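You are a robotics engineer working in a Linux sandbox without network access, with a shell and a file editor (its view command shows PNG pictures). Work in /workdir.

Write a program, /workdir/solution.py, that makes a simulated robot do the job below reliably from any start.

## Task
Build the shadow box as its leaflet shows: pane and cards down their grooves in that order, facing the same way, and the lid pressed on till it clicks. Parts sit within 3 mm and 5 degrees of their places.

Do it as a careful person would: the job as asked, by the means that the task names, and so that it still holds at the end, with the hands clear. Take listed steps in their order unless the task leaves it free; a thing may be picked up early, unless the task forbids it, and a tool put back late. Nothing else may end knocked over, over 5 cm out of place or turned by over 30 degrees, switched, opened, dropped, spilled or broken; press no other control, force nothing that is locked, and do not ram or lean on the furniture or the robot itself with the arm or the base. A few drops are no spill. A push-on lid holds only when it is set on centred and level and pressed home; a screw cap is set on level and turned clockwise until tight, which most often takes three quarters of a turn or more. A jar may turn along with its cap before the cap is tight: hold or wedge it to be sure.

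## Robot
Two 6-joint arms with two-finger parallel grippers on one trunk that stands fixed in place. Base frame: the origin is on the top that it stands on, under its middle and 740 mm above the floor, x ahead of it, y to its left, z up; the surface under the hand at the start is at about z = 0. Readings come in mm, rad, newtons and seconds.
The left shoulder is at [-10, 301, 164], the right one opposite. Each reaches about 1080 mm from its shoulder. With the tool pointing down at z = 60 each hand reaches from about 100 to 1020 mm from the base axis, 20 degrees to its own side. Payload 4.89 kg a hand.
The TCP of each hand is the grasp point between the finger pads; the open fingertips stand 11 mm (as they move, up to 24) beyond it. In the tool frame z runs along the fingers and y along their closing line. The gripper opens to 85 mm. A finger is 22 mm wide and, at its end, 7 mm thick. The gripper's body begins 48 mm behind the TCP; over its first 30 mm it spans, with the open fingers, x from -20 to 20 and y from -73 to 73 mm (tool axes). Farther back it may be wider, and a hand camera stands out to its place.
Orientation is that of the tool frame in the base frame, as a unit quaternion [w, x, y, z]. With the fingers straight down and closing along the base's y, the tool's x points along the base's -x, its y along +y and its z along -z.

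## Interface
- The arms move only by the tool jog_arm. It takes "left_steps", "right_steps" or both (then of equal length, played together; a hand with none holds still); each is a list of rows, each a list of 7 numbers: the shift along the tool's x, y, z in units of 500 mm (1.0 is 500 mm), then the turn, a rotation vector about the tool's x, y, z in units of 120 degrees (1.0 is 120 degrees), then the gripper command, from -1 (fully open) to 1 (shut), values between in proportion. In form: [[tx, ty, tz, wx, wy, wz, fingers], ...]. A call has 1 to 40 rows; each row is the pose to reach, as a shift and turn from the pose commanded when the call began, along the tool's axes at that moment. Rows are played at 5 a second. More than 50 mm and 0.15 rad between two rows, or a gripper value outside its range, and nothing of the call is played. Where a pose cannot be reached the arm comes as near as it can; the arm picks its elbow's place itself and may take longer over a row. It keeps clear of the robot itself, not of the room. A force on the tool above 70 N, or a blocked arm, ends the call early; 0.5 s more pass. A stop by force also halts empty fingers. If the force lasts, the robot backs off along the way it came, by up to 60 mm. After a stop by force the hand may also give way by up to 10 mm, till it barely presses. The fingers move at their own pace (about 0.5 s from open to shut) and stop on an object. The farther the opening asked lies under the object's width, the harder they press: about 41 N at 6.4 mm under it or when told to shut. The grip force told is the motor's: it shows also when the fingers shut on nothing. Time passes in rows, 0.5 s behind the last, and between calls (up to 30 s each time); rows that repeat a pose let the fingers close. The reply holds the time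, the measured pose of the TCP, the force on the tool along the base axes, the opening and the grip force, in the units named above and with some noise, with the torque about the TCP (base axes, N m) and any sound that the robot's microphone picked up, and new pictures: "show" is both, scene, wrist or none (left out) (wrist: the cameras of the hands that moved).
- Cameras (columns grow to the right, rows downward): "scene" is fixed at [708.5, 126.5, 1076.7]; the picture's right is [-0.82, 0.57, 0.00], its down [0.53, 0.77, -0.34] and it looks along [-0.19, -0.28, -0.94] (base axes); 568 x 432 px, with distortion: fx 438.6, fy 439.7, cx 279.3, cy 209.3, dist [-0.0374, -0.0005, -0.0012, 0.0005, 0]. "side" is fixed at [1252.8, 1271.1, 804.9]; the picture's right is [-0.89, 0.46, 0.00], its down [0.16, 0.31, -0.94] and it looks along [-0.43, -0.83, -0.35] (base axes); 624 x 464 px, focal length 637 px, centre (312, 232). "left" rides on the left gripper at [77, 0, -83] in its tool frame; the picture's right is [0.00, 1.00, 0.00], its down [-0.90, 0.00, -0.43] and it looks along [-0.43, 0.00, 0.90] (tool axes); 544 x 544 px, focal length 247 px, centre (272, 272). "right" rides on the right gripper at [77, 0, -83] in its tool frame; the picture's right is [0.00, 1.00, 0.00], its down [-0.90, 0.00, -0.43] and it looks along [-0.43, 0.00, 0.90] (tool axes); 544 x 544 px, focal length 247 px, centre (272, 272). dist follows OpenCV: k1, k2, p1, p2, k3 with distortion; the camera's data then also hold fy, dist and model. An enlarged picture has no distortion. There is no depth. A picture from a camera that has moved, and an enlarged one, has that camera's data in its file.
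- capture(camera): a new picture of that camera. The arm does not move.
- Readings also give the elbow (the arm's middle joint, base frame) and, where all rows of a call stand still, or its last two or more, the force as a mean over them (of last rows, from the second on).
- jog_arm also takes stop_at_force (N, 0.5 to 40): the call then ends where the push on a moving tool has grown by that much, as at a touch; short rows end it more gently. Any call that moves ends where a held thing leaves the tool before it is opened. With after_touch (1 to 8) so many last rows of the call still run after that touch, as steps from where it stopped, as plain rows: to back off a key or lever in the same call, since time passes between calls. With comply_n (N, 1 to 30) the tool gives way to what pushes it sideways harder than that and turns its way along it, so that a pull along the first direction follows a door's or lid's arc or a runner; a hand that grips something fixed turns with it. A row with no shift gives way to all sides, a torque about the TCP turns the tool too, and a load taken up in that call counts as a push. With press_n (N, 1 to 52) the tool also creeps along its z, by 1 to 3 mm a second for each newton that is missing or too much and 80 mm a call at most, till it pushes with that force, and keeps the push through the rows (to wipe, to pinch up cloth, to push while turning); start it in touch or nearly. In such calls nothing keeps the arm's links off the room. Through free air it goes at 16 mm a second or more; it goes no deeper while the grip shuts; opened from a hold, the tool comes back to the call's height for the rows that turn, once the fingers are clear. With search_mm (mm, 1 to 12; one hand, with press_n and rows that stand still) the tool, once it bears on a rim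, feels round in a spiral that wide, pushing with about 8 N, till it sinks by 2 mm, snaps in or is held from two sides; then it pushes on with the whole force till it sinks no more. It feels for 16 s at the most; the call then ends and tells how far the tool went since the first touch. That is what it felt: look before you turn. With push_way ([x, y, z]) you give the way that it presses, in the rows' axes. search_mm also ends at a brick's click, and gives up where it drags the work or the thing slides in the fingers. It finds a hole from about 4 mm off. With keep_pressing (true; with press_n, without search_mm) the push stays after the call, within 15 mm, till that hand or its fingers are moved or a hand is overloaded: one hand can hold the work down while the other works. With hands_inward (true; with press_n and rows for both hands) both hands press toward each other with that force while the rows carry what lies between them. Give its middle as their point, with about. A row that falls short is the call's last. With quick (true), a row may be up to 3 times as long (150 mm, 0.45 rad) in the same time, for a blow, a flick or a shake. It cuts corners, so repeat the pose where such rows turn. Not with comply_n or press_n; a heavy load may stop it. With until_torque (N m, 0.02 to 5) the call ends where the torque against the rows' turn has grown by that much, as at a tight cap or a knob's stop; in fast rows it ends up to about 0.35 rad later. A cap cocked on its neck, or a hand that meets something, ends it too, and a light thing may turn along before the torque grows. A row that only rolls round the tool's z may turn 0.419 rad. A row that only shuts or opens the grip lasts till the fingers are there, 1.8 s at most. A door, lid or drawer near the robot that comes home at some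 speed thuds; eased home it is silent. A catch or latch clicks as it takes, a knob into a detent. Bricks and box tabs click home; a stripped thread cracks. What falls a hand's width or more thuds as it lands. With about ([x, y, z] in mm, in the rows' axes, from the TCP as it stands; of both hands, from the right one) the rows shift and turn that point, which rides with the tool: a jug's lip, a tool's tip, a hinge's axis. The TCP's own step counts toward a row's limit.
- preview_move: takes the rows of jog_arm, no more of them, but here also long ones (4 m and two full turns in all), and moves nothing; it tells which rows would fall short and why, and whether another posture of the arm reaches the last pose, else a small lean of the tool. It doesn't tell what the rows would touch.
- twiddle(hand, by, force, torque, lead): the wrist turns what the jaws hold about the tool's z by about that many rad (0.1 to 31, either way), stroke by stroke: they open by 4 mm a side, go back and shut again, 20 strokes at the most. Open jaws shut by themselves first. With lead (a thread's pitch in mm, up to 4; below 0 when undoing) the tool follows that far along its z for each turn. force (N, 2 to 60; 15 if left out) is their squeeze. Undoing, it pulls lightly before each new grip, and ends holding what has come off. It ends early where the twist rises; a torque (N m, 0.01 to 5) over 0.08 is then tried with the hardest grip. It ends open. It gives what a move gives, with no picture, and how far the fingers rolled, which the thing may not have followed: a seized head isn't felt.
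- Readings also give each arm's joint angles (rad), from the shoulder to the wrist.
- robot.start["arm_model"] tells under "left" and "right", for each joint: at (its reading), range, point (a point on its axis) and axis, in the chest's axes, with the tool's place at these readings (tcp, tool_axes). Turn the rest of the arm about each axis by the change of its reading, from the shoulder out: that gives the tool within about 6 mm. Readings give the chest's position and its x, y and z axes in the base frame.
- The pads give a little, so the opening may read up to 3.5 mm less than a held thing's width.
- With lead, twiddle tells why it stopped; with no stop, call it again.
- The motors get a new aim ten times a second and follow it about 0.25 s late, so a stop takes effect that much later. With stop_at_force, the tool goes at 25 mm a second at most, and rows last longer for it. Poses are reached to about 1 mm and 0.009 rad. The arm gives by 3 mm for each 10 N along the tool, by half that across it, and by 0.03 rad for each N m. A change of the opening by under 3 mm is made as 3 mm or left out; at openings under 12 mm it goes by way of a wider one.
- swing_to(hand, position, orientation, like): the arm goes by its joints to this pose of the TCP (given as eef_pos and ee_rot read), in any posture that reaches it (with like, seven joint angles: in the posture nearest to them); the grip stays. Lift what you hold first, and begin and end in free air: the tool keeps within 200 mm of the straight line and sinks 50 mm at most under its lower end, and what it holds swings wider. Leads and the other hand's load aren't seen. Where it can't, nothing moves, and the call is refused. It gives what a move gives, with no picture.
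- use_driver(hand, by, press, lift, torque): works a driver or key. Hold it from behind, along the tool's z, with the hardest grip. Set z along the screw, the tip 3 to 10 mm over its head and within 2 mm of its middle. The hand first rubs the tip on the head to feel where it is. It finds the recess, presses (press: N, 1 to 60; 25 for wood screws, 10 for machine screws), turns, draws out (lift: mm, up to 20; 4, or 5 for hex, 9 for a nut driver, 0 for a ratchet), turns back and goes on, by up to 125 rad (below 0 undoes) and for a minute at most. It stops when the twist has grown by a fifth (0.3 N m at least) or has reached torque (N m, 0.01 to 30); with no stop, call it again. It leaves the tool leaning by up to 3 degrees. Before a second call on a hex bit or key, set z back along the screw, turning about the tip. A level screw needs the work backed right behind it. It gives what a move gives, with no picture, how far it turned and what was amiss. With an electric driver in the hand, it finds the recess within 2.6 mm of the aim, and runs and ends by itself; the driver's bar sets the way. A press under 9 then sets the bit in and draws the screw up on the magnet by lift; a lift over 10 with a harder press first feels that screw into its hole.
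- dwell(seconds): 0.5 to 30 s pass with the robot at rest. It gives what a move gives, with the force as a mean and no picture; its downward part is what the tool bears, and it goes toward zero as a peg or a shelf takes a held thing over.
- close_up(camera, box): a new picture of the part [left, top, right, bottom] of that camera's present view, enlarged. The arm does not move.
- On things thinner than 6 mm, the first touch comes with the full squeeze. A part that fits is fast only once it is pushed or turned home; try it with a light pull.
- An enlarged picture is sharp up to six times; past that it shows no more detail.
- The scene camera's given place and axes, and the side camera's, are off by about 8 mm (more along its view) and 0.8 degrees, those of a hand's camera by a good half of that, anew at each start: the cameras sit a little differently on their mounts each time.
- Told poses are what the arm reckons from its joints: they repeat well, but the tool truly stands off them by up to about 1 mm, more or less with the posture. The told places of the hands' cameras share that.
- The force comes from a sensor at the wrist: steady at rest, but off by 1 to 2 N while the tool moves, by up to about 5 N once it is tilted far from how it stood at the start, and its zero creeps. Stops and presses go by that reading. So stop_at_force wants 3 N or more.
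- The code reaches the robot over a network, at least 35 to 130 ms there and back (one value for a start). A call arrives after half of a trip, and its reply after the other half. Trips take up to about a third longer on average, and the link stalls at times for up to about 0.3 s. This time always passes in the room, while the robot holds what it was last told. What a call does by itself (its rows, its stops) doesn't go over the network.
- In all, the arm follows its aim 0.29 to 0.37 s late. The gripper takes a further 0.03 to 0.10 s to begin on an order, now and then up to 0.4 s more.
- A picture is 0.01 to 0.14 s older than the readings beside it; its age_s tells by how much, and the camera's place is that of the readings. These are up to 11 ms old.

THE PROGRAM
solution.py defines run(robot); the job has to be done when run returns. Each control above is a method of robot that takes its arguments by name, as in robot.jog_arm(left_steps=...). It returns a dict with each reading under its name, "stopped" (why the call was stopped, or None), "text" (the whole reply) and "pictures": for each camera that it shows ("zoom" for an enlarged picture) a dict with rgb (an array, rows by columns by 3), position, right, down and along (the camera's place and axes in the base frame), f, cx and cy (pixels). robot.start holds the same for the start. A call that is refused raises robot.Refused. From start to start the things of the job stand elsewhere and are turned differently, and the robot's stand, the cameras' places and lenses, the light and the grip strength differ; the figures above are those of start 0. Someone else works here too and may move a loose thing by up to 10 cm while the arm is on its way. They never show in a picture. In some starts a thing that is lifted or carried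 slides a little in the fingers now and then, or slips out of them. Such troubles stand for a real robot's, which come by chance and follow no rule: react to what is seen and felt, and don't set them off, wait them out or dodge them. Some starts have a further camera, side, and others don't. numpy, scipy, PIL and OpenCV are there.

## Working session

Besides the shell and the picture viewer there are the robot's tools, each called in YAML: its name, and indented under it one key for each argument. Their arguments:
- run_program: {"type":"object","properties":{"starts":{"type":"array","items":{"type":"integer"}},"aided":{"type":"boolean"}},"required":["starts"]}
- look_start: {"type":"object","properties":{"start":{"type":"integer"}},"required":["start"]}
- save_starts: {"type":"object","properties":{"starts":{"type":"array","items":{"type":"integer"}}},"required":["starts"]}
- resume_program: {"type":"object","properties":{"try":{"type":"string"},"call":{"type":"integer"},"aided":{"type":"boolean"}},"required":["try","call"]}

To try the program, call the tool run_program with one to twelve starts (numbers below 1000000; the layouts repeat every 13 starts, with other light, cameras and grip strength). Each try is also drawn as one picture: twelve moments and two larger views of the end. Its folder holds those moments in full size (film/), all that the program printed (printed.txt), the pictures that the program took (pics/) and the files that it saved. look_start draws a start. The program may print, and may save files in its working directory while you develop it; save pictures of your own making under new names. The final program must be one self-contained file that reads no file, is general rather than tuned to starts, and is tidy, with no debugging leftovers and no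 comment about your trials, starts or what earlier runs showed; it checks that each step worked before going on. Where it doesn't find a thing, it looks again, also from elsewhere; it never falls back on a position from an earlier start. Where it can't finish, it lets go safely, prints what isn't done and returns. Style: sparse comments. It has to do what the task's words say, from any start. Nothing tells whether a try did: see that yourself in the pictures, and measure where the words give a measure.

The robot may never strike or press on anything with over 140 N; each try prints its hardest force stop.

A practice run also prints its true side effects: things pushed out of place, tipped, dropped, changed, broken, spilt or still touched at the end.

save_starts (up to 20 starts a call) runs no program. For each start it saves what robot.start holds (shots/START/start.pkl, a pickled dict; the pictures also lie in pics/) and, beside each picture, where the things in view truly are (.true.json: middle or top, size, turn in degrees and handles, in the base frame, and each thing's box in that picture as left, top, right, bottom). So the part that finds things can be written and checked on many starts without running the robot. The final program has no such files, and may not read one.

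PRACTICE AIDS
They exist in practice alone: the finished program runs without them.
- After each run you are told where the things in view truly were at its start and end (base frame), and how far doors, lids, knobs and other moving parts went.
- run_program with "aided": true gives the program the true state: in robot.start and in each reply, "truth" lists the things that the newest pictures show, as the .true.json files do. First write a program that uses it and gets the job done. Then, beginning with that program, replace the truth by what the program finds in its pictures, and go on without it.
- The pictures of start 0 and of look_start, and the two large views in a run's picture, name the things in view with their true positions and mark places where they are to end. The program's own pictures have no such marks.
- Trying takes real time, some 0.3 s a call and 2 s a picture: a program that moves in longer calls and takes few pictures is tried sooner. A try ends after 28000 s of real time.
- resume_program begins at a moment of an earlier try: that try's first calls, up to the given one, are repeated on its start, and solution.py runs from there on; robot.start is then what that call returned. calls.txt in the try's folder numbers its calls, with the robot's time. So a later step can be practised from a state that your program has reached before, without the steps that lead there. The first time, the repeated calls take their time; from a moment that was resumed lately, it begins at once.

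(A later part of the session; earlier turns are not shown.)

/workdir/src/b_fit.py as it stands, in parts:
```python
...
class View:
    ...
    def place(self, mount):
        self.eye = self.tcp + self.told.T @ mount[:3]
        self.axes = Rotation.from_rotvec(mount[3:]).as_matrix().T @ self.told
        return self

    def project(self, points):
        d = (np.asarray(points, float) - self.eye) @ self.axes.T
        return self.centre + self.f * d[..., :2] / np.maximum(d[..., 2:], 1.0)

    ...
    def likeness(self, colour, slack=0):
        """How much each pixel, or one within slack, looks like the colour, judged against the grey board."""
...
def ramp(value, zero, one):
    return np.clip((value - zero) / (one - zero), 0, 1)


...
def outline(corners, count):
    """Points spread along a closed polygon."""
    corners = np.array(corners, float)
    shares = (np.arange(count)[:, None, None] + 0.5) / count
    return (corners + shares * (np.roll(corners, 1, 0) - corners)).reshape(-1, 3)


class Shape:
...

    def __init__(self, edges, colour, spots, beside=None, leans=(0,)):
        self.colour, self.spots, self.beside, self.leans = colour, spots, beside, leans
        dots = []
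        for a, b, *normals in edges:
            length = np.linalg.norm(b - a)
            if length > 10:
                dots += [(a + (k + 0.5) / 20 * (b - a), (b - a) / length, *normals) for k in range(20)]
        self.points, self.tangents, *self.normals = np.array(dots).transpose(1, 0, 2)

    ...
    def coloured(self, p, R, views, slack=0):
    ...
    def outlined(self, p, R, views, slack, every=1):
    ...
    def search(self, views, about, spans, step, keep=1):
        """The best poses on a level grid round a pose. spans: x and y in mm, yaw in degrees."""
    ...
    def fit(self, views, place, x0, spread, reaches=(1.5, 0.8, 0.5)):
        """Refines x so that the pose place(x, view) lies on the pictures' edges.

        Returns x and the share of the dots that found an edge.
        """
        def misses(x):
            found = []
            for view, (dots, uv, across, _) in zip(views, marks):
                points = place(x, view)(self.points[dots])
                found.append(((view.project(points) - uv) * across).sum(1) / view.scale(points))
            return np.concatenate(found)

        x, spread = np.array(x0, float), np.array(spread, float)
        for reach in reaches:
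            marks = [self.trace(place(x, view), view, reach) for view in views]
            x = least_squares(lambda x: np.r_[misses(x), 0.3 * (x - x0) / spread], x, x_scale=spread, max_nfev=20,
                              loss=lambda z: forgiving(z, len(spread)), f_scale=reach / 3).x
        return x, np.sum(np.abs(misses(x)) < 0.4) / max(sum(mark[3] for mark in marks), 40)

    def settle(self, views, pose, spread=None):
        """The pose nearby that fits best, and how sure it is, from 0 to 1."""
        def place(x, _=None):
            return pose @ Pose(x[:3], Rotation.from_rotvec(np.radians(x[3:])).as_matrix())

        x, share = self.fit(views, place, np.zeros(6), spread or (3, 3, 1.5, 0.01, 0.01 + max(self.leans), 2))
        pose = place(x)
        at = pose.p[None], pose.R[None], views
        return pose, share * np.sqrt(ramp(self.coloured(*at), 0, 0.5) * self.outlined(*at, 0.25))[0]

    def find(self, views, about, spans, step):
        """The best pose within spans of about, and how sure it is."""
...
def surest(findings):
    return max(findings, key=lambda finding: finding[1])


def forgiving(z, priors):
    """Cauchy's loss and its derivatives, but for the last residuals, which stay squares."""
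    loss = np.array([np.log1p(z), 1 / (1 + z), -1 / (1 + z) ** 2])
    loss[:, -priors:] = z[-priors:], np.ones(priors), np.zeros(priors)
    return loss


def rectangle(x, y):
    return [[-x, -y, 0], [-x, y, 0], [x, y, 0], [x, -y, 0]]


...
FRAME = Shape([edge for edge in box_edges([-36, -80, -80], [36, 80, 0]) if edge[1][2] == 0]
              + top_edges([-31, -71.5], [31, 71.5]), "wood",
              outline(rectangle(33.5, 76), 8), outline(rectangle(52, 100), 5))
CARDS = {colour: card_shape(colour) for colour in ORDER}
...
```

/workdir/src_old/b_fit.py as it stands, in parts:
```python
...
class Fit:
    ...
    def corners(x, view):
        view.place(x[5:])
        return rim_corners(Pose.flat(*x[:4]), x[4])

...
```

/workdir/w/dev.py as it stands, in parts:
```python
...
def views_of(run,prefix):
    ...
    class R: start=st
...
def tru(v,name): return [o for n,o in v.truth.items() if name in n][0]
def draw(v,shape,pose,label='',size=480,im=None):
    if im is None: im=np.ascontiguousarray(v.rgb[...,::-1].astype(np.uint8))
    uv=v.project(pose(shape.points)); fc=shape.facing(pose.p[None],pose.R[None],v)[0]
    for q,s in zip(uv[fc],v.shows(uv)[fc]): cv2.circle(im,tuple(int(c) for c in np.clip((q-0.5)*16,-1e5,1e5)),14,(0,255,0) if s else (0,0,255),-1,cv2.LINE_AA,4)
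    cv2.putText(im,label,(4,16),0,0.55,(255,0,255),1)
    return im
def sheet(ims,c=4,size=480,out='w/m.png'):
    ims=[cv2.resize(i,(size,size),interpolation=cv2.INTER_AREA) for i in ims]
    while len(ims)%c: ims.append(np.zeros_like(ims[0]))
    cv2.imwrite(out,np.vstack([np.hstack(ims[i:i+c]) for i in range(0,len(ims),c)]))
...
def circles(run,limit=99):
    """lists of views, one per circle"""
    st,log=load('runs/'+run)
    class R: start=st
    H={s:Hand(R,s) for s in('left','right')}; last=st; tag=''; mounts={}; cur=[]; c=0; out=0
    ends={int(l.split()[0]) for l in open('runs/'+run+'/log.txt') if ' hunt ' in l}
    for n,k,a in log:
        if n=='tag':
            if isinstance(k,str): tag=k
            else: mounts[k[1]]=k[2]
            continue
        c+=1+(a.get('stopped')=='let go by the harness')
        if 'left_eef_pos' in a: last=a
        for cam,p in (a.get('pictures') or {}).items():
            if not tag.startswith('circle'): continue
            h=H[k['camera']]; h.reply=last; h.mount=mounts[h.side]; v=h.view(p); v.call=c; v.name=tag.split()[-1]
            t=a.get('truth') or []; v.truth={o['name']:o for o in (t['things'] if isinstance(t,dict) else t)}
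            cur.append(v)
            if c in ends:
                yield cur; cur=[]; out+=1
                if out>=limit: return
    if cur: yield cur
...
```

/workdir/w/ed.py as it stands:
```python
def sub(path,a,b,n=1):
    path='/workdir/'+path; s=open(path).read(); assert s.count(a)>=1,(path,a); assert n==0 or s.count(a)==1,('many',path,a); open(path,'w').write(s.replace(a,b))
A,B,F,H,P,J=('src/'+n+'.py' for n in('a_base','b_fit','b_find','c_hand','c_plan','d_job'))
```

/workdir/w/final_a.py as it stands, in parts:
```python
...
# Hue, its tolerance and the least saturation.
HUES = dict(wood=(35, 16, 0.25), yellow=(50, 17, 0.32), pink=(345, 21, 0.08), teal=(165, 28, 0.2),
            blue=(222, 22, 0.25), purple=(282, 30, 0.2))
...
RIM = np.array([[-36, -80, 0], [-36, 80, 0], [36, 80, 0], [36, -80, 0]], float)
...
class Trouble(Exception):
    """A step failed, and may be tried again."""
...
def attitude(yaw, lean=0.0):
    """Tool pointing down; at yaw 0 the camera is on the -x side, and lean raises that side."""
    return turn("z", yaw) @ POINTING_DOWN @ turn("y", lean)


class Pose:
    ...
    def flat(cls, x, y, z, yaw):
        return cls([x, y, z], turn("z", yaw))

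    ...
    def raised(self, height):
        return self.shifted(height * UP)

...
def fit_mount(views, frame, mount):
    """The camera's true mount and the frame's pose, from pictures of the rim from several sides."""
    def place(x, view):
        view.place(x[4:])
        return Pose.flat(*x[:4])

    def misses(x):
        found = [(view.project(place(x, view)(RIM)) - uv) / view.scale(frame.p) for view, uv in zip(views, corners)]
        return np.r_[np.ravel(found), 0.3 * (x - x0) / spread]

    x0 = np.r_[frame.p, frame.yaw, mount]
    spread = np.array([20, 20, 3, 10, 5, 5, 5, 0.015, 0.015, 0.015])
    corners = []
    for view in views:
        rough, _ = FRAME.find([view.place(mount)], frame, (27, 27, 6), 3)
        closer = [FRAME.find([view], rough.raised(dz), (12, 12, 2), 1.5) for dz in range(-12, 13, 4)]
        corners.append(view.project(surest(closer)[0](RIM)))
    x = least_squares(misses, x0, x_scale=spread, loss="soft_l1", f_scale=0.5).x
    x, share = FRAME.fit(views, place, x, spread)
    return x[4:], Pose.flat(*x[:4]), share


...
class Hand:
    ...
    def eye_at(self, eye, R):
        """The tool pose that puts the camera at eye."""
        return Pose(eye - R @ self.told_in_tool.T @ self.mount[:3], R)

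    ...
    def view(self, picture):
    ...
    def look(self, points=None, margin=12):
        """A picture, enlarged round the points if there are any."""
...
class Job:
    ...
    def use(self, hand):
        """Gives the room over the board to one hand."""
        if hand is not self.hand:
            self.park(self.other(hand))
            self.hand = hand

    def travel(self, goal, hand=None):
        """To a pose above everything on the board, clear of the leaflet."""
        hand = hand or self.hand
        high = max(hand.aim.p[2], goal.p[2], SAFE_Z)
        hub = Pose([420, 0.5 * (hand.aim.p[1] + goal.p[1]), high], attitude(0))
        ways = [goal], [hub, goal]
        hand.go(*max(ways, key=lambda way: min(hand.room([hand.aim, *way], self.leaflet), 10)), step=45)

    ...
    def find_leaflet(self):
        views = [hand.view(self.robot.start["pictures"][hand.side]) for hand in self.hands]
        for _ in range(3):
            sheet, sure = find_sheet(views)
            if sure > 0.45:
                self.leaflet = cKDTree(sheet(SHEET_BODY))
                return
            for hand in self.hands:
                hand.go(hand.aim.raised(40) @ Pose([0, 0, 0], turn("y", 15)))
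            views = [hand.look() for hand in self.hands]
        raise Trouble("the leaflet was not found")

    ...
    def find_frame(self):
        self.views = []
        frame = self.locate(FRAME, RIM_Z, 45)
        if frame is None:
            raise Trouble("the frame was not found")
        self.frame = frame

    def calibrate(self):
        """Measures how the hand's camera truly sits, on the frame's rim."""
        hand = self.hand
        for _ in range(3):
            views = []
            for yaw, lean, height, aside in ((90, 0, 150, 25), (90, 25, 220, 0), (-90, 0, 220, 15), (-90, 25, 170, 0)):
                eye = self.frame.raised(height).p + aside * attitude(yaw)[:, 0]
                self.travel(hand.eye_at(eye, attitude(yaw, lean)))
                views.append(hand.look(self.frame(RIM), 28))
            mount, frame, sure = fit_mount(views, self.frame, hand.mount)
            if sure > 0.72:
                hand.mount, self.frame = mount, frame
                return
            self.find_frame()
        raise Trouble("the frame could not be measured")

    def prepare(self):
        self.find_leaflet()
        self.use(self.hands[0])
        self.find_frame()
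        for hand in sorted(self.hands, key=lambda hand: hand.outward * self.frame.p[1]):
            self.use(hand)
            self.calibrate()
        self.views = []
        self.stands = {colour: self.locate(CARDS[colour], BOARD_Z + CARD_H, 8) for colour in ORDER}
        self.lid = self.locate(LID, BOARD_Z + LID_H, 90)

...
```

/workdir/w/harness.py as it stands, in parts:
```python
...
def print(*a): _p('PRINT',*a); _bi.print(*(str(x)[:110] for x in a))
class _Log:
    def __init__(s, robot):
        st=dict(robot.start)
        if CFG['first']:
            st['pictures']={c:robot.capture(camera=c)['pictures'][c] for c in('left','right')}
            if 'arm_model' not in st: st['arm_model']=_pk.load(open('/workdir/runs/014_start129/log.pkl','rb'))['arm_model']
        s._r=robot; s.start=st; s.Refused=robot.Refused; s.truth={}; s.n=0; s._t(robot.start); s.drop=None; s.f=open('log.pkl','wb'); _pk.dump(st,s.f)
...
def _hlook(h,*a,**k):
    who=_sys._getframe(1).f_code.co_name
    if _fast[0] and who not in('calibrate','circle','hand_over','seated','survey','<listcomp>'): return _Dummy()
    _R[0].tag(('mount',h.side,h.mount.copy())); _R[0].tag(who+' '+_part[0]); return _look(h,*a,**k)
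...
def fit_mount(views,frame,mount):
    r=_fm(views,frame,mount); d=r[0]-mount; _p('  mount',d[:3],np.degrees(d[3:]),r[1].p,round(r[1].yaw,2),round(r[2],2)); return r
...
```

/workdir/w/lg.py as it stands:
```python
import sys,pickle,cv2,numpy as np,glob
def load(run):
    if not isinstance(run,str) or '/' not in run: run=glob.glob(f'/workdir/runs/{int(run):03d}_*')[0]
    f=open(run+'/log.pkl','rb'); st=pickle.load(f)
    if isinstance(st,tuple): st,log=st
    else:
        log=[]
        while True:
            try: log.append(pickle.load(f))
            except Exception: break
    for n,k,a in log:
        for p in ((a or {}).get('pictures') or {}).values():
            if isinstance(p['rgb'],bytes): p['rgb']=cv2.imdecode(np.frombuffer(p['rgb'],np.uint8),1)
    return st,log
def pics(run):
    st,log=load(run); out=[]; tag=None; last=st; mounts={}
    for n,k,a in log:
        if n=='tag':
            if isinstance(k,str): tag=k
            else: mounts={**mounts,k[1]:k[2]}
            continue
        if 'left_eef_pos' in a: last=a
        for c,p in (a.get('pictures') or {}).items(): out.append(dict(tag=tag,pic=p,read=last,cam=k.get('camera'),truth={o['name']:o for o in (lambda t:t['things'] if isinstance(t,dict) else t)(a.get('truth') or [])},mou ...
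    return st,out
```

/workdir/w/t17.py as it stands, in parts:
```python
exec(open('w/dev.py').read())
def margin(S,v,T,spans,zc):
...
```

View /workdir/w/m.png

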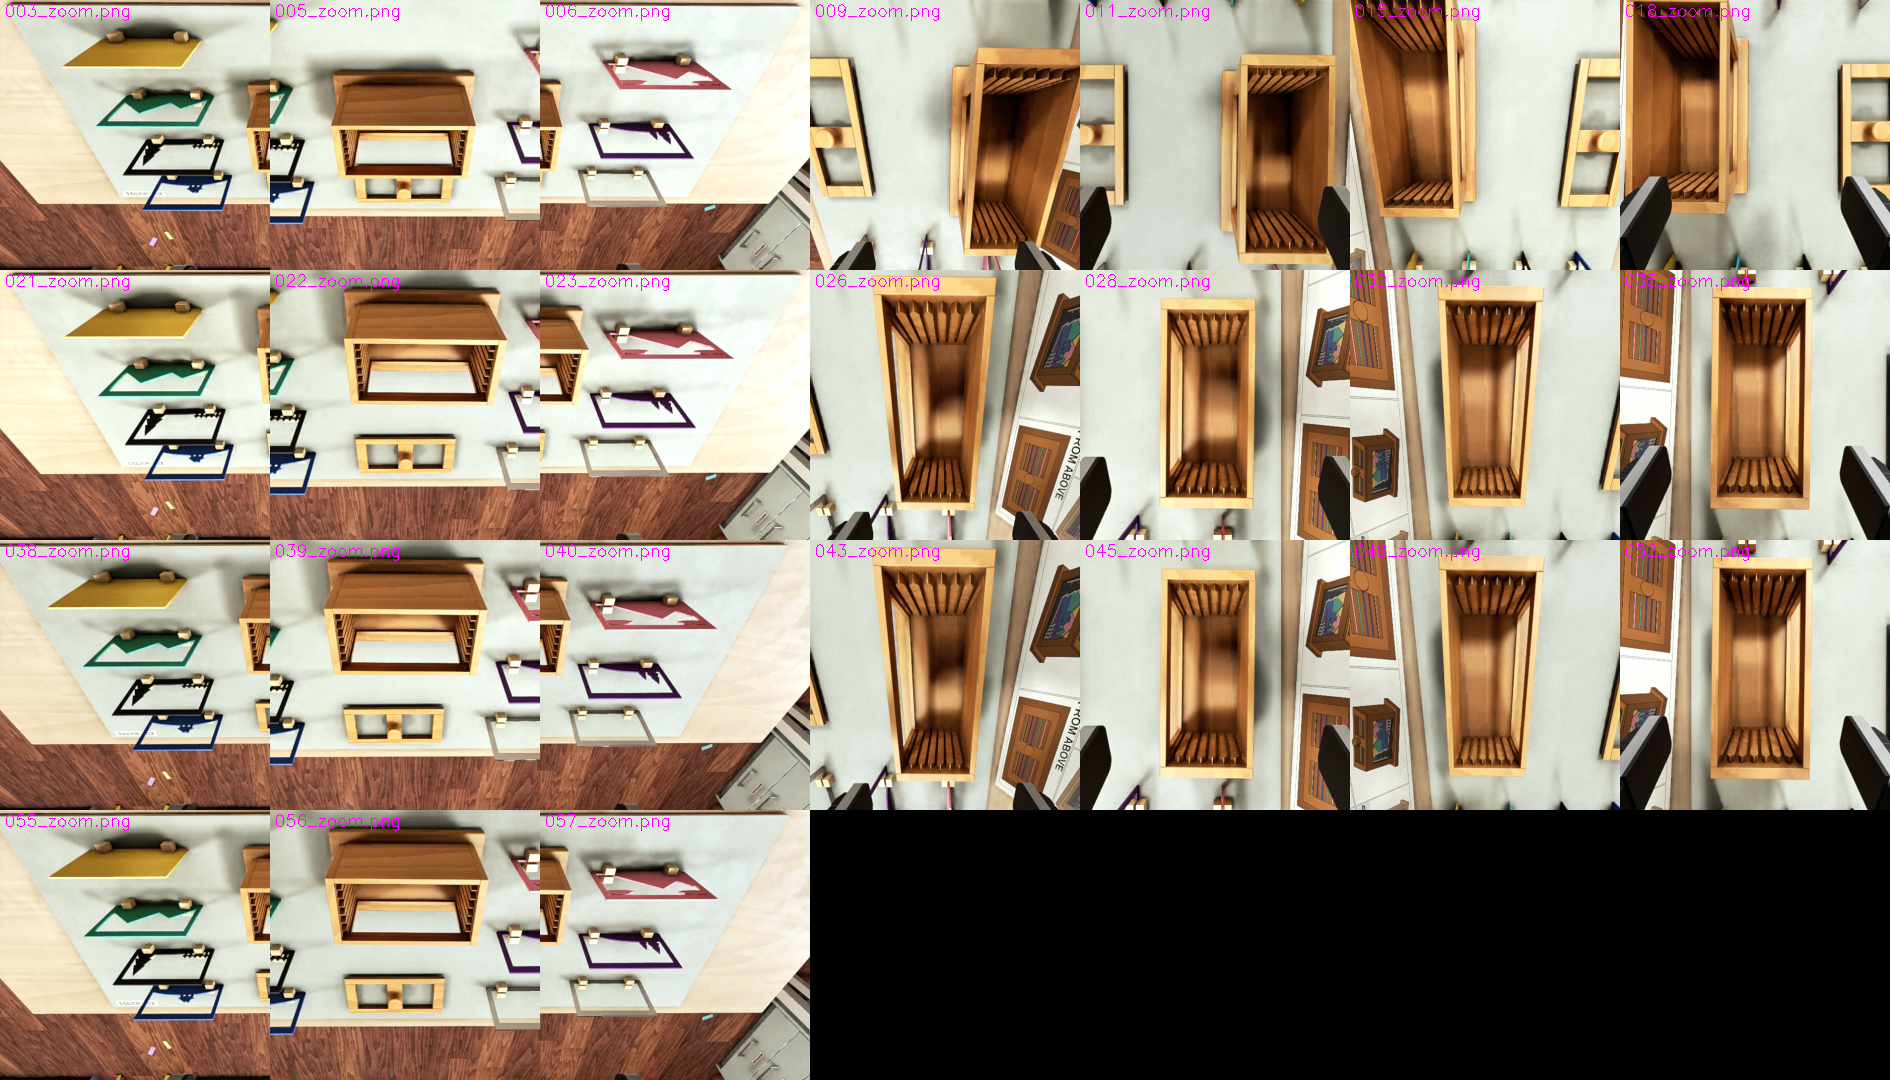

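```bash
cd /workdir && python3 - <<'E'
import sys; sys.path.insert(0,'w')
from ed import *
sub('w/lg.py',"            else: mounts={**mounts,k[1]:k[2]}","            elif k[0]=='mount': mounts={**mounts,k[1]:k[2]}")
sub('w/dev.py',"            else: mounts[k[1]]=k[2]","            elif k[0]=='mount': mounts[k[1]]=k[2]")
E
cat > w/t40.py <<'E'
from dev import *
V=list(views_of('017_start201','calibrate'))[4:8]; F=Pose.flat(379.2,17.5,130,-0.8); ims=[];ims2=[]
for v in V:
    rough,s=FRAME.find([v],F,(27,27,6),3); print('rough',rough.p,rough.yaw,s)
    closer=[FRAME.find([v],rough.raised(dz),(12,12,2),1.5) for dz in range(-12,13,4)]
    for c,s in closer: print('   ',c.p,round(s,2),FRAME.coloured(c.p[None],c.R[None],[v]))
    ims.append(draw(v,FRAME,surest(closer)[0])); ims2.append(cv2.cvtColor((v.likeness('wood')*255).astype(np.uint8),cv2.COLOR_GRAY2BGR))
sheet(ims+ims2,4,460)
E
python3 w/t40.py
```

```text
rough [385.6   14.46 132.32] -0.7060171462531871 0.8216403089995374
    [388.56  10.45 120.89] 0.67 [0.93]
    [387.83  11.39 123.95] 0.63 [0.93]
    [385.6   14.46 132.31] 0.82 [0.84]
    [385.6   14.45 132.34] 0.82 [0.84]
    [385.59  14.43 132.38] 0.82 [0.84]
    [382.62  -0.51 142.68] 0.53 [0.61]
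    [387.36   7.62 143.17] 0.43 [0.54]
rough [385.46  15.91 134.34] -0.6924906931920687 0.8378701374243505
    [383.93  11.78 122.02] 0.61 [0.93]
    [384.2   19.63 123.83] 0.6 [0.85]
    [385.46  15.91 134.35] 0.84 [0.78]
    [385.45  15.96 134.48] 0.83 [0.78]
    [385.44  15.97 134.54] 0.83 [0.78]
    [385.44  15.98 134.59] 0.83 [0.78]
    [387.14  19.87 146.22] 0.33 [0.5]
rough [382.95  23.91 132.18] -0.7414750431178659 0.7745234911396851
    [381.36  27.89 119.81] 0.59 [0.88]
    [381.64  27.19 122.1 ] 0.6 [0.93]
    [382.95  23.9  132.15] 0.77 [0.86]
    [382.95  23.91 132.19] 0.77 [0.86]
    [382.93  24.07 132.56] 0.76 [0.86]
    [382.93  24.08 132.61] 0.76 [0.86]
    [380.43  37.92 147.29] 0.55 [0.5]
rough [382.83 -10.71 134.15] -0.7216489596154979 0.5223145582180938
    [385.46 -16.15 122.15] 0.45 [0.78]
    [380.98 -16.64 124.3 ] 0.4 [0.71]
    [382.79 -14.39 134.1 ] 0.5 [0.82]
    [382.81  -9.1  134.36] 0.51 [0.76]
    [382.8   -9.21 134.49] 0.51 [0.78]
    [381.45 -12.29 140.63] 0.31 [0.69]
    [380.14 -15.46 145.63] 0.39 [0.51]
```

View /workdir/w/m.png

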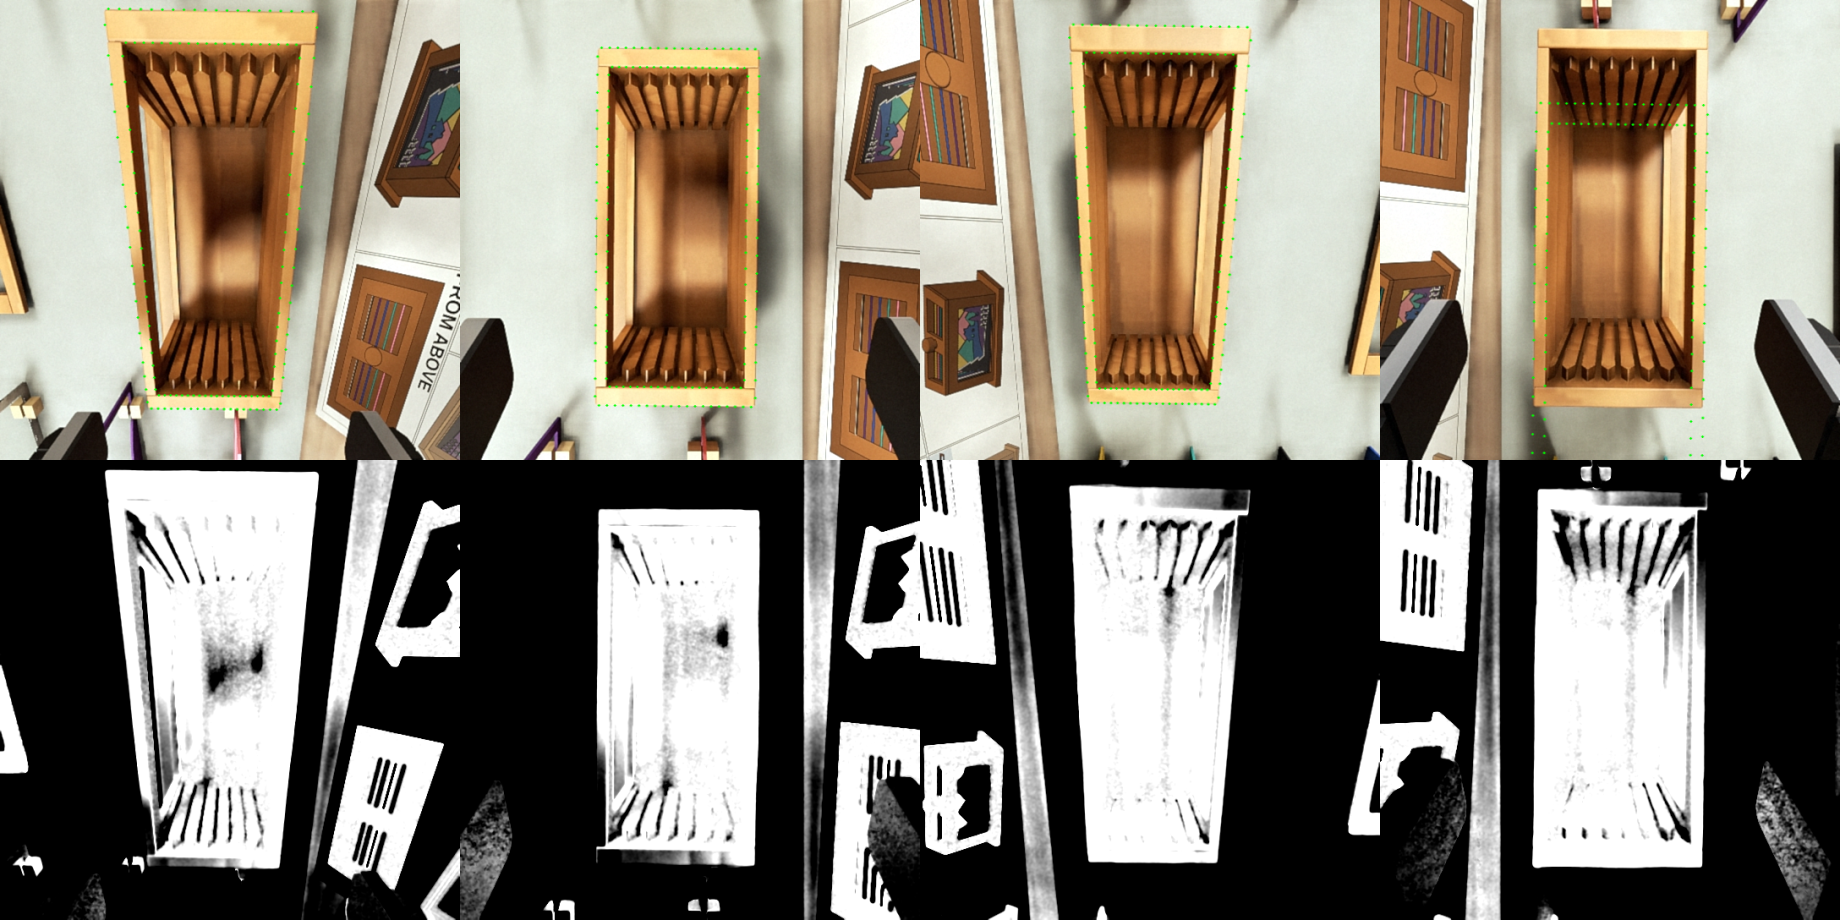

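```bash
cd /workdir && python3 - <<'E'
import sys; sys.path.insert(0,'w')
from ed import *
sub(A,"wood=(35, 16, 0.25)","wood=(42, 23, 0.22)")
sub(F,"""        rough, _ = FRAME.find([view.place(mount)], frame, (27, 27, 6), 3)
        closer = [FRAME.find([view], rough.raised(dz), (12, 12, 2), 1.5) for dz in range(-12, 13, 4)]
        corners.append(view.project(surest(closer)[0](RIM)))
    x = least_squares(misses, x0, x_scale=spread, loss="soft_l1", f_scale=0.5).x
""","""        view.place(mount)
        found, _ = surest(FRAME.find([view], frame.raised(dz), (27, 27, 6), 3) for dz in range(-12, 13, 4))
        corners.append(view.project(found(RIM)))
    x = x0
    for scale in (4, 0.7):
        x = least_squares(misses, x, x_scale=spread, loss=forgiving(len(x)), f_scale=scale).x
""")
sub(B,"""def forgiving(z, priors):
    \"\"\"Cauchy's loss and its derivatives, but for the last residuals, which stay squares.\"\"\"
    loss = np.array([np.log1p(z), 1 / (1 + z), -1 / (1 + z) ** 2])
    loss[:, -priors:] = z[-priors:], np.ones(priors), np.zeros(priors)
    return loss
""","""def forgiving(priors):
    \"\"\"Cauchy's loss and its derivatives, but for the last residuals, which stay squares.\"\"\"
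    def loss(z):
        values = np.array([np.log1p(z), 1 / (1 + z), -1 / (1 + z) ** 2])
        values[:, -priors:] = z[-priors:], np.ones(priors), np.zeros(priors)
        return values

    return loss
""")
sub(B,"loss=lambda z: forgiving(z, len(spread))","loss=forgiving(len(x))")
sub(J,"""        for _ in range(3):
            views = []
            for yaw, lean, height, aside in ((90, 0, 150, 25), (90, 25, 220, 0), (-90, 0, 220, 15), (-90, 25, 170, 0)):
                eye = self.frame.raised(height).p + aside * attitude(yaw)[:, 0]
""","""        for shift in ([0, 0, 0], [0, 0, 10], [25, 0, 30], [-20, 0, 20]):
            views = []
            for yaw, lean, height, aside in ((90, 0, 150, 25), (90, 25, 220, 0), (-90, 0, 220, 15), (-90, 25, 170, 0)):
                eye = self.frame.raised(height).p + aside * attitude(yaw)[:, 0] + shift
""")
sub(B,"""@ self.told
        return self
""","""@ self.told
""")
E
grep -n "\.place(" src/*.py
cat > w/t41.py <<'E'
from dev import *
import glob
runs=[d.split('/')[1] for d in sorted(glob.glob('runs/01[0-7]_*/log.pkl'))][::-1][int(sys.argv[1])::2][:14]
for run in runs:
    V=list(views_of(run,'calibrate'))
    for k in range(0,len(V)-3,4):
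        v=V[k:k+4]; f=tru(v[-1],'box frame'); F=Pose.flat(f['centre'][0]-5,f['centre'][1]+6,130,f['yaw']-90); t0=time.process_time()
        m=v[0].hand.mount.copy(); m[:3]=v[0].told@(v[0].eye-v[0].tcp); m[3:]=0
        m0=np.r_[0,69.5,-108,0,0,0] if 0 else m
        mo,fr,s=fit_mount(v,F,m0); print(run,v[0].hand.side,(mo-m0)[:3],np.degrees(mo[3:]),fr.p-f['centre']-[0,0,60],round(s,2),round(time.process_time()-t0,1),flush=True)
E
export OMP_NUM_THREADS=1 OPENBLAS_NUM_THREADS=1; (python3 w/t41.py 0 > /tmp/a0.txt 2>&1 &) ; python3 w/t41.py 1 > /tmp/a1.txt 2>&1; sleep 15; sort /tmp/a0.txt /tmp/a1.txt
```

```text
src/b_find.py:98:        view.place(x[4:])
src/b_find.py:109:        view.place(mount)
src/b_fit.py:16:        self.place(mount)
010_start112 left [7.36 3.   8.81] [-0.18 -0.07  0.05] [ 0.11  0.55 -1.29] 0.96 7.0
010_start112 right [ 1.93 -2.47  7.55] [0.47 0.02 0.13] [-0.37 -0.21  0.07] 0.92 7.0
011_start113 left [-6.87  1.31  2.17] [-0.05  0.04 -0.58] [ 0.12 -0.12  0.22] 0.9 6.8
011_start114 left [2.93 1.46 1.14] [-0.17 -0.15 -0.26] [-0.91 -0.9   0.75] 0.65 7.0
011_start114 left [3.25 0.63 1.38] [-0.38 -0.24 -0.12] [-0.72 -0.85  0.52] 0.67 7.4
011_start114 left [3.31 1.03 1.7 ] [-0.25 -0.24 -0.18] [-0.9  -0.83  0.29] 0.64 7.2
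011_start114 left [3.35 1.42 0.99] [-0.17 -0.26 -0.25] [-0.96 -0.8   0.8 ] 0.66 7.2
011_start114 left [3.41 2.02 0.9 ] [-0.04 -0.29 -0.06] [-0.83 -0.95  1.26] 0.64 7.1
011_start114 left [3.46 1.32 1.  ] [-0.18 -0.28 -0.14] [-0.88 -0.79  0.77] 0.66 7.3
011_start114 left [3.68 1.05 1.25] [-0.26 -0.37 -0.28] [-0.94 -0.81  0.69] 0.65 7.2
011_start114 left [3.78 0.66 1.26] [-0.35 -0.38 -0.27] [-0.83 -0.78  0.63] 0.65 7.4
011_start114 left [3.9  1.58 1.17] [-0.11 -0.42 -0.11] [-0.86 -0.88  0.76] 0.64 7.1
011_start114 right [ 0.81  1.49 -3.82] [-0.   -0.11 -0.45] [ 0.25 -0.05 -1.32] 0.89 6.9
011_start115 left [ 0.71 -2.47 10.19] [-0.13  0.19 -0.08] [-0.91 -0.33  0.16] 0.92 6.7
011_start116 left [-2.24 -1.64 -1.56] [ 0.06 -0.14 -0.22] [-0.52  0.15 -0.88] 0.93 6.8
011_start117 left [-2.52 -0.59 -3.75] [-0.26  0.49  0.15] [ 0.08  0.15 -0.59] 0.87 7.0
011_start117 right [ 5.57  0.33 -2.49] [ 0.04 -0.16  0.35] [-0.44 -0.68 -0.69] 0.9 7.2
011_start118 left [-1.19  3.25 -2.77] [ 0.45 -0.42  0.22] [-0.45 -0.2  -0.02] 0.89 6.7
011_start119 left [-4.01 -0.5  -9.25] [ 0.02  0.23 -0.11] [0.44 0.19 0.41] 0.89 7.2
011_start120 left [ -0.59  -0.93 -11.75] [ 0.06  0.27 -0.28] [-0.2   0.02  0.23] 0.9 6.4
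011_start120 right [-2.3  -1.34  0.8 ] [-0.09  0.06  0.43] [-0.08 -0.12 -0.81] 0.92 6.4
011_start121 right [1.7  2.31 0.24] [ 0.55  0.39 -0.02] [ 0.07  0.36 -0.29] 0.96 7.1
011_start122 left [-2.28  3.69 -7.89] [ 0.71 -0.25  0.38] [-0.72 -0.61  0.22] 0.98 6.6
011_start122 right [ 1.73 -2.59  2.04] [-0.24  0.3  -0.41] [ 0.71 -0.43  0.5 ] 0.91 6.9
011_start123 left [5.42 4.9  0.46] [0.3  0.08 0.59] [-0.26 -0.14 -0.32] 0.94 7.1
011_start124 left [ 3.86 -1.39  2.52] [-0.3   0.16  0.24] [ 0.44 -0.62  0.45] 0.9 6.8
011_start124 right [ 1.85  2.27 -7.17] [-0.36 -0.46 -0.17] [-0.02 -0.33 -0.16] 0.92 6.9
012_start125 left [3.4  3.48 6.3 ] [ 0.38 -0.42 -0.39] [ 0.16 -0.39 -0.56] 0.92 6.9
012_start125 right [-3.74 -6.77 -5.29] [ 0.24 -0.3   0.25] [0.38 0.01 0.07] 0.86 7.1
012_start126 left [ 0.59  6.03 -5.37] [0.09 0.31 0.35] [ 0.41  0.45 -0.56] 0.87 6.6
012_start126 right [-2.36  1.84 -1.32] [ 0.54  0.2  -0.19] [0.47 0.1  0.11] 0.91 6.8
012_start127 left [-4.34  2.37 -1.38] [ 0.15 -0.11 -0.08] [0.36 0.07 0.9 ] 0.91 7.0
012_start127 right [0.35 1.12 8.64] [-0.89  0.36  0.23] [ 0.47 -0.68 -1.03] 0.94 7.0
012_start127 right [0.36 1.51 8.1 ] [-0.81  0.37  0.11] [ 0.03 -0.83 -1.3 ] 0.92 7.0
012_start128 left [-1.85  2.86  1.59] [-0.2  -0.32 -0.27] [ 0.2  -0.21 -0.16] 0.91 6.8
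012_start128 right [ 1.46 -6.88 -1.07] [ 0.1  -0.06  0.11] [ 0.77 -0.04  0.19] 0.88 7.1
013_start125 left [2.63 3.31 5.4 ] [ 0.3  -0.23 -0.19] [ 0.25 -0.33  0.22] 0.93 7.0
013_start125 right [-4.13 -6.48 -5.06] [ 0.29 -0.16  0.05] [ 0.33  0.15 -0.3 ] 0.9 7.1
013_start126 left [ 0.57  6.   -5.45] [0.07 0.32 0.34] [ 0.41  0.49 -0.51] 0.87 6.5
013_start126 right [-2.67  1.18 -1.09] [ 0.4   0.32 -0.33] [ 0.49  0.   -0.23] 0.92 6.7
013_start127 left [-4.49  2.09 -0.92] [ 0.06 -0.08  0.04] [0.52 0.68 0.6 ] 0.9 6.9
013_start127 right [0.67 0.87 8.56] [-0.97  0.27  0.12] [ 0.37 -0.26 -1.22] 0.95 7.4
013_start128 left [-1.86  3.16  1.5 ] [-0.12 -0.31 -0.25] [ 0.24 -0.17 -0.03] 0.92 6.9
013_start128 right [ 1.37 -6.95 -1.04] [ 0.13 -0.04  0.05] [0.72 0.   0.15] 0.89 7.0
014_start129 left [ -5.02  -3.83 -11.39] [-0.11 -0.62  0.17] [-0.38 -0.47 -0.91] 0.88 6.8
014_start129 left [ -5.7   -4.13 -11.37] [-0.17 -0.39 -0.05] [-0.44 -0.53 -0.82] 0.87 6.7
014_start129 right [-1.66  2.94  1.43] [ 0.35  0.08 -0.2 ] [ 0.19 -0.05  0.33] 0.93 6.9
014_start130 left [-2.92 -1.95 -5.37] [ 0.35 -0.12  0.51] [ 0.16 -0.14  0.26] 0.9 7.1
014_start130 right [ 0.73  1.06 -4.14] [-0.07  0.47 -0.07] [ 0.08 -0.32 -0.71] 0.97 6.9
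014_start131 left [ 1.18 -1.15  4.02] [-0.21  0.37 -0.34] [ 0.02 -0.07 -0.16] 0.89 6.9
014_start131 right [-4.56  0.98 -2.21] [-0.05 -0.09 -0.05] [-0.64 -0.15 -0.83] 0.91 6.7
014_start132 left [1.9  5.17 2.67] [ 0.25 -0.13 -0.91] [-0.2  -0.02 -0.77] 0.93 6.9
014_start132 right [-0.48  8.03  4.95] [-0.84 -0.59 -0.08] [-0.01  4.4   0.3 ] 0.88 6.9
014_start133 left [-1.31 -2.07  1.01] [-0.34 -0.43  0.27] [ 0.13 -0.14 -0.29] 0.92 7.2
014_start133 right [-2.48 -1.85  7.69] [-0.58  0.28  0.15] [-0.12 -0.49 -0.16] 0.91 7.2
015_start129 left [ -5.07  -4.48 -11.17] [-0.24 -0.5   0.18] [-0.54 -0.61 -1.03] 0.81 6.8
015_start129 right [-1.69  3.32  2.85] [ 0.56  0.14 -0.14] [-0.04 -0.28 -0.54] 0.9 6.6
017_start201 left [0.93 3.85 4.32] [0.12 0.02 0.19] [ 0.21  0.48 -0.3 ] 0.93 8.1
017_start201 left [1.08 3.63 4.19] [0.08 0.02 0.19] [0.35 0.22 0.1 ] 0.94 7.6
017_start201 left [1.26 3.81 4.49] [ 0.15 -0.07  0.12] [ 0.42  0.16 -0.18] 0.93 7.5
```

```bash
cd /workdir && grep mount runs/014_start132/log.txt; cat > w/t40.py <<'E'
from dev import *
V=list(views_of('014_start132','calibrate')); V=[v for v in V if v.hand.side=='right'][:4]; F=Pose.flat(440,-94,130,0); ims=[];ims2=[]
for v in V:
    closer=[FRAME.find([v],F.raised(dz),(27,27,6),3) for dz in range(-12,13,4)]
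    print(tru(v,'box frame')['centre'])
    for c,s in closer: print('   ',c.p,round(s,2),FRAME.coloured(c.p[None],c.R[None],[v]))
    ims.append(draw(v,FRAME,surest(closer)[0]))
mo,fr,s=fit_mount(V,F,V[0].hand.mount); print(fr.p,s)
for v in V: v.place(mo); ims2.append(draw(v,FRAME,fr))
sheet(ims+ims2,4,480)
E
python3 w/t40.py
```

```text
  mount [1.9 5.2 2.7] [ 0.2 -0.1 -0.9] [ 444.8 -100.   129.2] 0.18 0.93
  mount [-0.5  6.7  4.2] [-0.2 -0.6 -0.1] [445.  -99.8 130.7] 0.24 0.92
[445.0, -100.0, 70.0]
    [ 440.24 -101.09  120.06] 0.63 [0.92]
    [ 440.88 -102.89  122.97] 0.64 [0.91]
    [ 440.94 -111.4   123.03] 0.61 [0.92]
    [ 442.93 -108.22  131.58] 0.85 [0.99]
    [ 442.93 -108.21  131.6 ] 0.85 [0.99]
    [ 443.01 -116.81  131.87] 0.67 [0.98]
    [ 440.65 -114.49  142.07] 0.52 [0.68]
[445.0, -100.0, 70.0]
    [ 439.52 -113.48  117.93] 0.62 [0.87]
    [ 440.2  -111.75  122.43] 0.7 [0.91]
    [ 440.23 -111.77  122.58] 0.7 [0.92]
    [ 442.26 -107.32  134.69] 0.84 [0.95]
    [ 442.26 -107.26  134.86] 0.85 [0.95]
    [ 442.26 -107.21  135.01] 0.84 [0.95]
    [ 442.26 -107.19  135.07] 0.81 [0.95]
[445.0, -100.0, 70.0]
    [445.83 -86.99 119.16] 0.64 [0.9]
    [445.95 -95.46 119.31] 0.65 [0.8]
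    [447.65 -90.66 131.08] 0.61 [0.96]
    [447.61 -82.68 131.57] 0.74 [0.8]
    [447.59 -82.69 131.65] 0.75 [0.8]
    [447.67 -90.98 132.08] 0.75 [0.96]
    [445.05 -77.55 146.38] 0.57 [0.59]
[445.0, -100.0, 70.0]
    [444.5  -98.61 119.  ] 0.54 [0.79]
    [450.1  -97.06 122.74] 0.7 [0.87]
    [445.64 -96.12 125.2 ] 0.66 [0.86]
    [447.18 -63.49 135.1 ] 0.56 [0.91]
    [447.27 -92.36 134.74] 0.81 [0.97]
    [447.26 -92.36 134.77] 0.81 [0.97]
    [445.59 -88.24 142.56] 0.52 [0.55]
[445.01 -99.76 130.72] 0.9225806451612903
```

View /workdir/w/m.png

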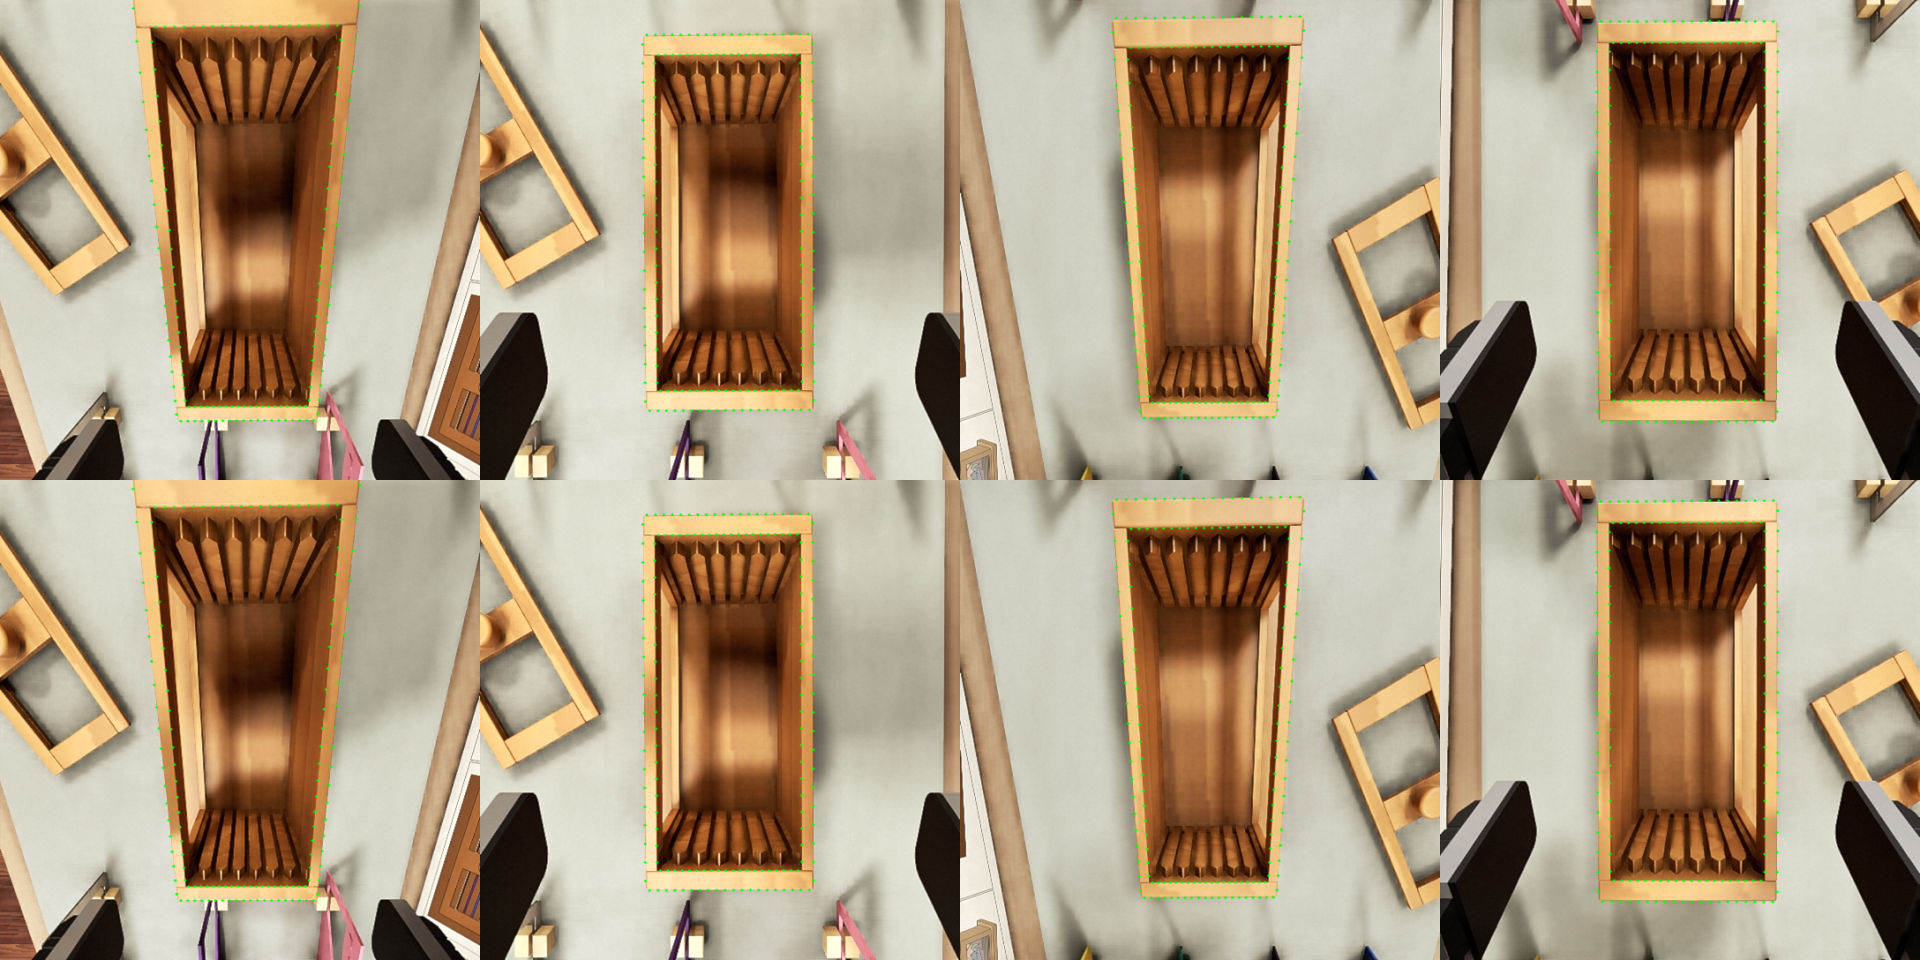

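```bash
cd /workdir && python3 - <<'E'
import sys; sys.path.insert(0,'w')
from ed import *
sub(B,"""    def __init__(self, edges, colour, spots, beside=None, leans=(0,)):
        self.colour, self.spots, self.beside, self.leans = colour, spots, beside, leans
""","""    def __init__(self, edges, colour, spots, beside=None, leans=(0,), enough=0.5):
        self.colour, self.spots, self.beside, self.leans, self.enough = colour, spots, beside, leans, enough
""")
sub(B,"np.sqrt(ramp(self.coloured(*at), 0, 0.5) * self.outlined(*at, 0.25))[0]","(ramp(self.coloured(*at), 0, self.enough) * np.sqrt(self.outlined(*at, 0.25)))[0]")
sub(B,"outline(rectangle(52, 100), 5))","outline(rectangle(52, 100), 5), enough=0.95)")
sub(J,"""    def calibrate(self):
        \"\"\"Measures how the hand's camera truly sits, on the frame's rim.\"\"\"
        hand = self.hand
        for shift in ([0, 0, 0], [0, 0, 10], [25, 0, 30], [-20, 0, 20]):
            views = []
            for yaw, lean, height, aside in ((90, 0, 150, 25), (90, 25, 220, 0), (-90, 0, 220, 15), (-90, 25, 170, 0)):
                eye = self.frame.raised(height).p + aside * attitude(yaw)[:, 0] + shift
                self.travel(hand.eye_at(eye, attitude(yaw, lean)))
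                views.append(hand.look(self.frame(RIM), 28))
            mount, frame, sure = fit_mount(views, self.frame, hand.mount)
            if sure > 0.72:
                hand.mount, self.frame = mount, frame
                return
            self.find_frame()
        raise Trouble("the frame could not be measured")

    def prepare(self):
        self.find_leaflet()
        self.use(self.hands[0])
        self.find_frame()
        for hand in sorted(self.hands, key=lambda hand: hand.outward * self.frame.p[1]):
            self.use(hand)
            self.calibrate()
        self.views = []
""","""    def calibrate(self):
        \"\"\"Measures on the frame's rim how the hands' cameras truly sit, till both see it in the same place.\"\"\"
        seen = {}
        for attempt in range(8):
            hand, views = self.hands[attempt % 2], []
            self.use(hand)
            for yaw, lean, height, aside in ((90, 0, 165, 25), (90, 25, 220, 0), (-90, 0, 220, 15), (-90, 25, 170, 0)):
                eye = self.frame.raised(height + 12 * (attempt // 2)).p + aside * attitude(yaw)[:, 0]
                self.travel(hand.eye_at(eye, attitude(yaw, lean)))
                views.append(hand.look(self.frame(RIM), 36))
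            mount, frame, sure = fit_mount(views, self.frame, hand.mount)
            if sure < 0.72:
                self.find_frame()
                continue
            hand.mount, self.frame, seen[hand] = mount, frame, frame.p[:2]
            if len(seen) == 2 and np.linalg.norm(np.subtract(*seen.values())) < 2.5:
                return
        raise Trouble("the frame could not be measured")

    def prepare(self):
        self.find_leaflet()
        self.use(self.hands[0])
        self.find_frame()
        self.calibrate()
        self.views = []
""")
E
cat > w/t41.py <<'E'
from dev import *
import glob
rng=np.random.default_rng(int(sys.argv[1]))
runs=[d.split('/')[1] for d in sorted(glob.glob('runs/01[0-7]_*/log.pkl')) if '114' not in d and '013_' not in d][::-1][int(sys.argv[1])::2]
for run in runs:
    V=list(views_of(run,'calibrate'))
    for k in range(0,len(V)-3,4):
      v=V[k:k+4]; f=tru(v[-1],'box frame'); m0=np.r_[v[0].told@(v[0].eye-v[0].tcp),0,0,0]; s=''
      for rep in range(1+2*('132' in run)):
        F=Pose.flat(*(f['centre'][:2]+rng.normal(0,5,2)),130,f['yaw']-90)
        mo,fr,su=fit_mount(v,F,m0); e=fr.p-f['centre']-[0,0,60]; s+=f' {np.hypot(*e[:2]):.1f}/{su:.2f}'
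      print(run[4:],v[0].hand.side[0],s,end='; ',flush=True)
E
export OMP_NUM_THREADS=1 OPENBLAS_NUM_THREADS=1; (python3 w/t41.py 0 > /tmp/a0.txt 2>&1 &) ; python3 w/t41.py 1 > /tmp/a1.txt 2>&1; sleep 25; cat /tmp/a0.txt /tmp/a1.txt; grep -h "see_frame" runs/01[0-7]*/log.txt | python3 -c "
import sys,re,numpy as np
E=[]
for l in sys.stdin:
    m=re.search(r'sure ([\d.]+) err \[(.*?)\]',l)
    if m: E.append([float(m[1]),*map(float,m[2].split())])
E=np.array(E); print(len(E),np.percentile(E[:,0],[0,1,5,50]),np.abs(E[:,1:]).max(0))"
```

```text
start201 l  0.5/0.93; start201 l  0.4/0.94; start201 l  0.4/0.93; start133 r  0.5/0.91; start133 l  0.2/0.93; start131 l  0.1/0.89; start131 r  0.7/0.91; start129 l  0.7/0.87; start129 l  0.6/0.88; start129 r  0.2/0.93; start127 r  0.8/0.92; start127 r  0.8/0.94; start127 l  0.4/0.91; start125 r  0.4/0.86; start125 l  0.4/0.92; start123 l  0.3/0.94; start121 r  0.4/0.96; start119 l  0.5/0.89; start117 l  0.2/0.87; start117 r  0.8/0.90; start115 l  1.0/0.92; start112 l  0.6/0.96; start112 r  0.4/0.92; start108 l  0.0/0.90; start108 r  0.6/0.92; start106 l  0.7/0.93; start103 l  0.2/0.90; start129 l  0.8/0.81; start129 r  0.3/0.90; start132 l  0.2/0.93 0.2/0.93 0.2/0.93; start132 r  0.2/0.92 0.2/0.92 0.2/0.92; start130 l  0.2/0.90; start130 r  0.3/0.97; start128 r  0.8/0.88; start128 l  0.3/0.91; start126 l  0.6/0.87; start126 r  0.5/0.91; start124 l  0.8/0.90; start124 r  0.3/0.92; start122 r  0.8/0.91; start122 l  0.9/0.98; start120 r  0.2/0.92; start120 l  0.2/0.90; start118 l  0.5/0.89; start116 l  0.5/0.93; start113 l  0.2/0.90; start110 l  0.5/0.89; start110 r  0.1/0.92; start107 l  0.6/0.93; start107 r  1.0/0.90; start105 l  0.4/0.91; start101 l  0.0/0.89; start101 r  1.1/0.92; 71 [0.69  0.69  0.725 0.78 ] [1.4 1.2 2. ]
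```

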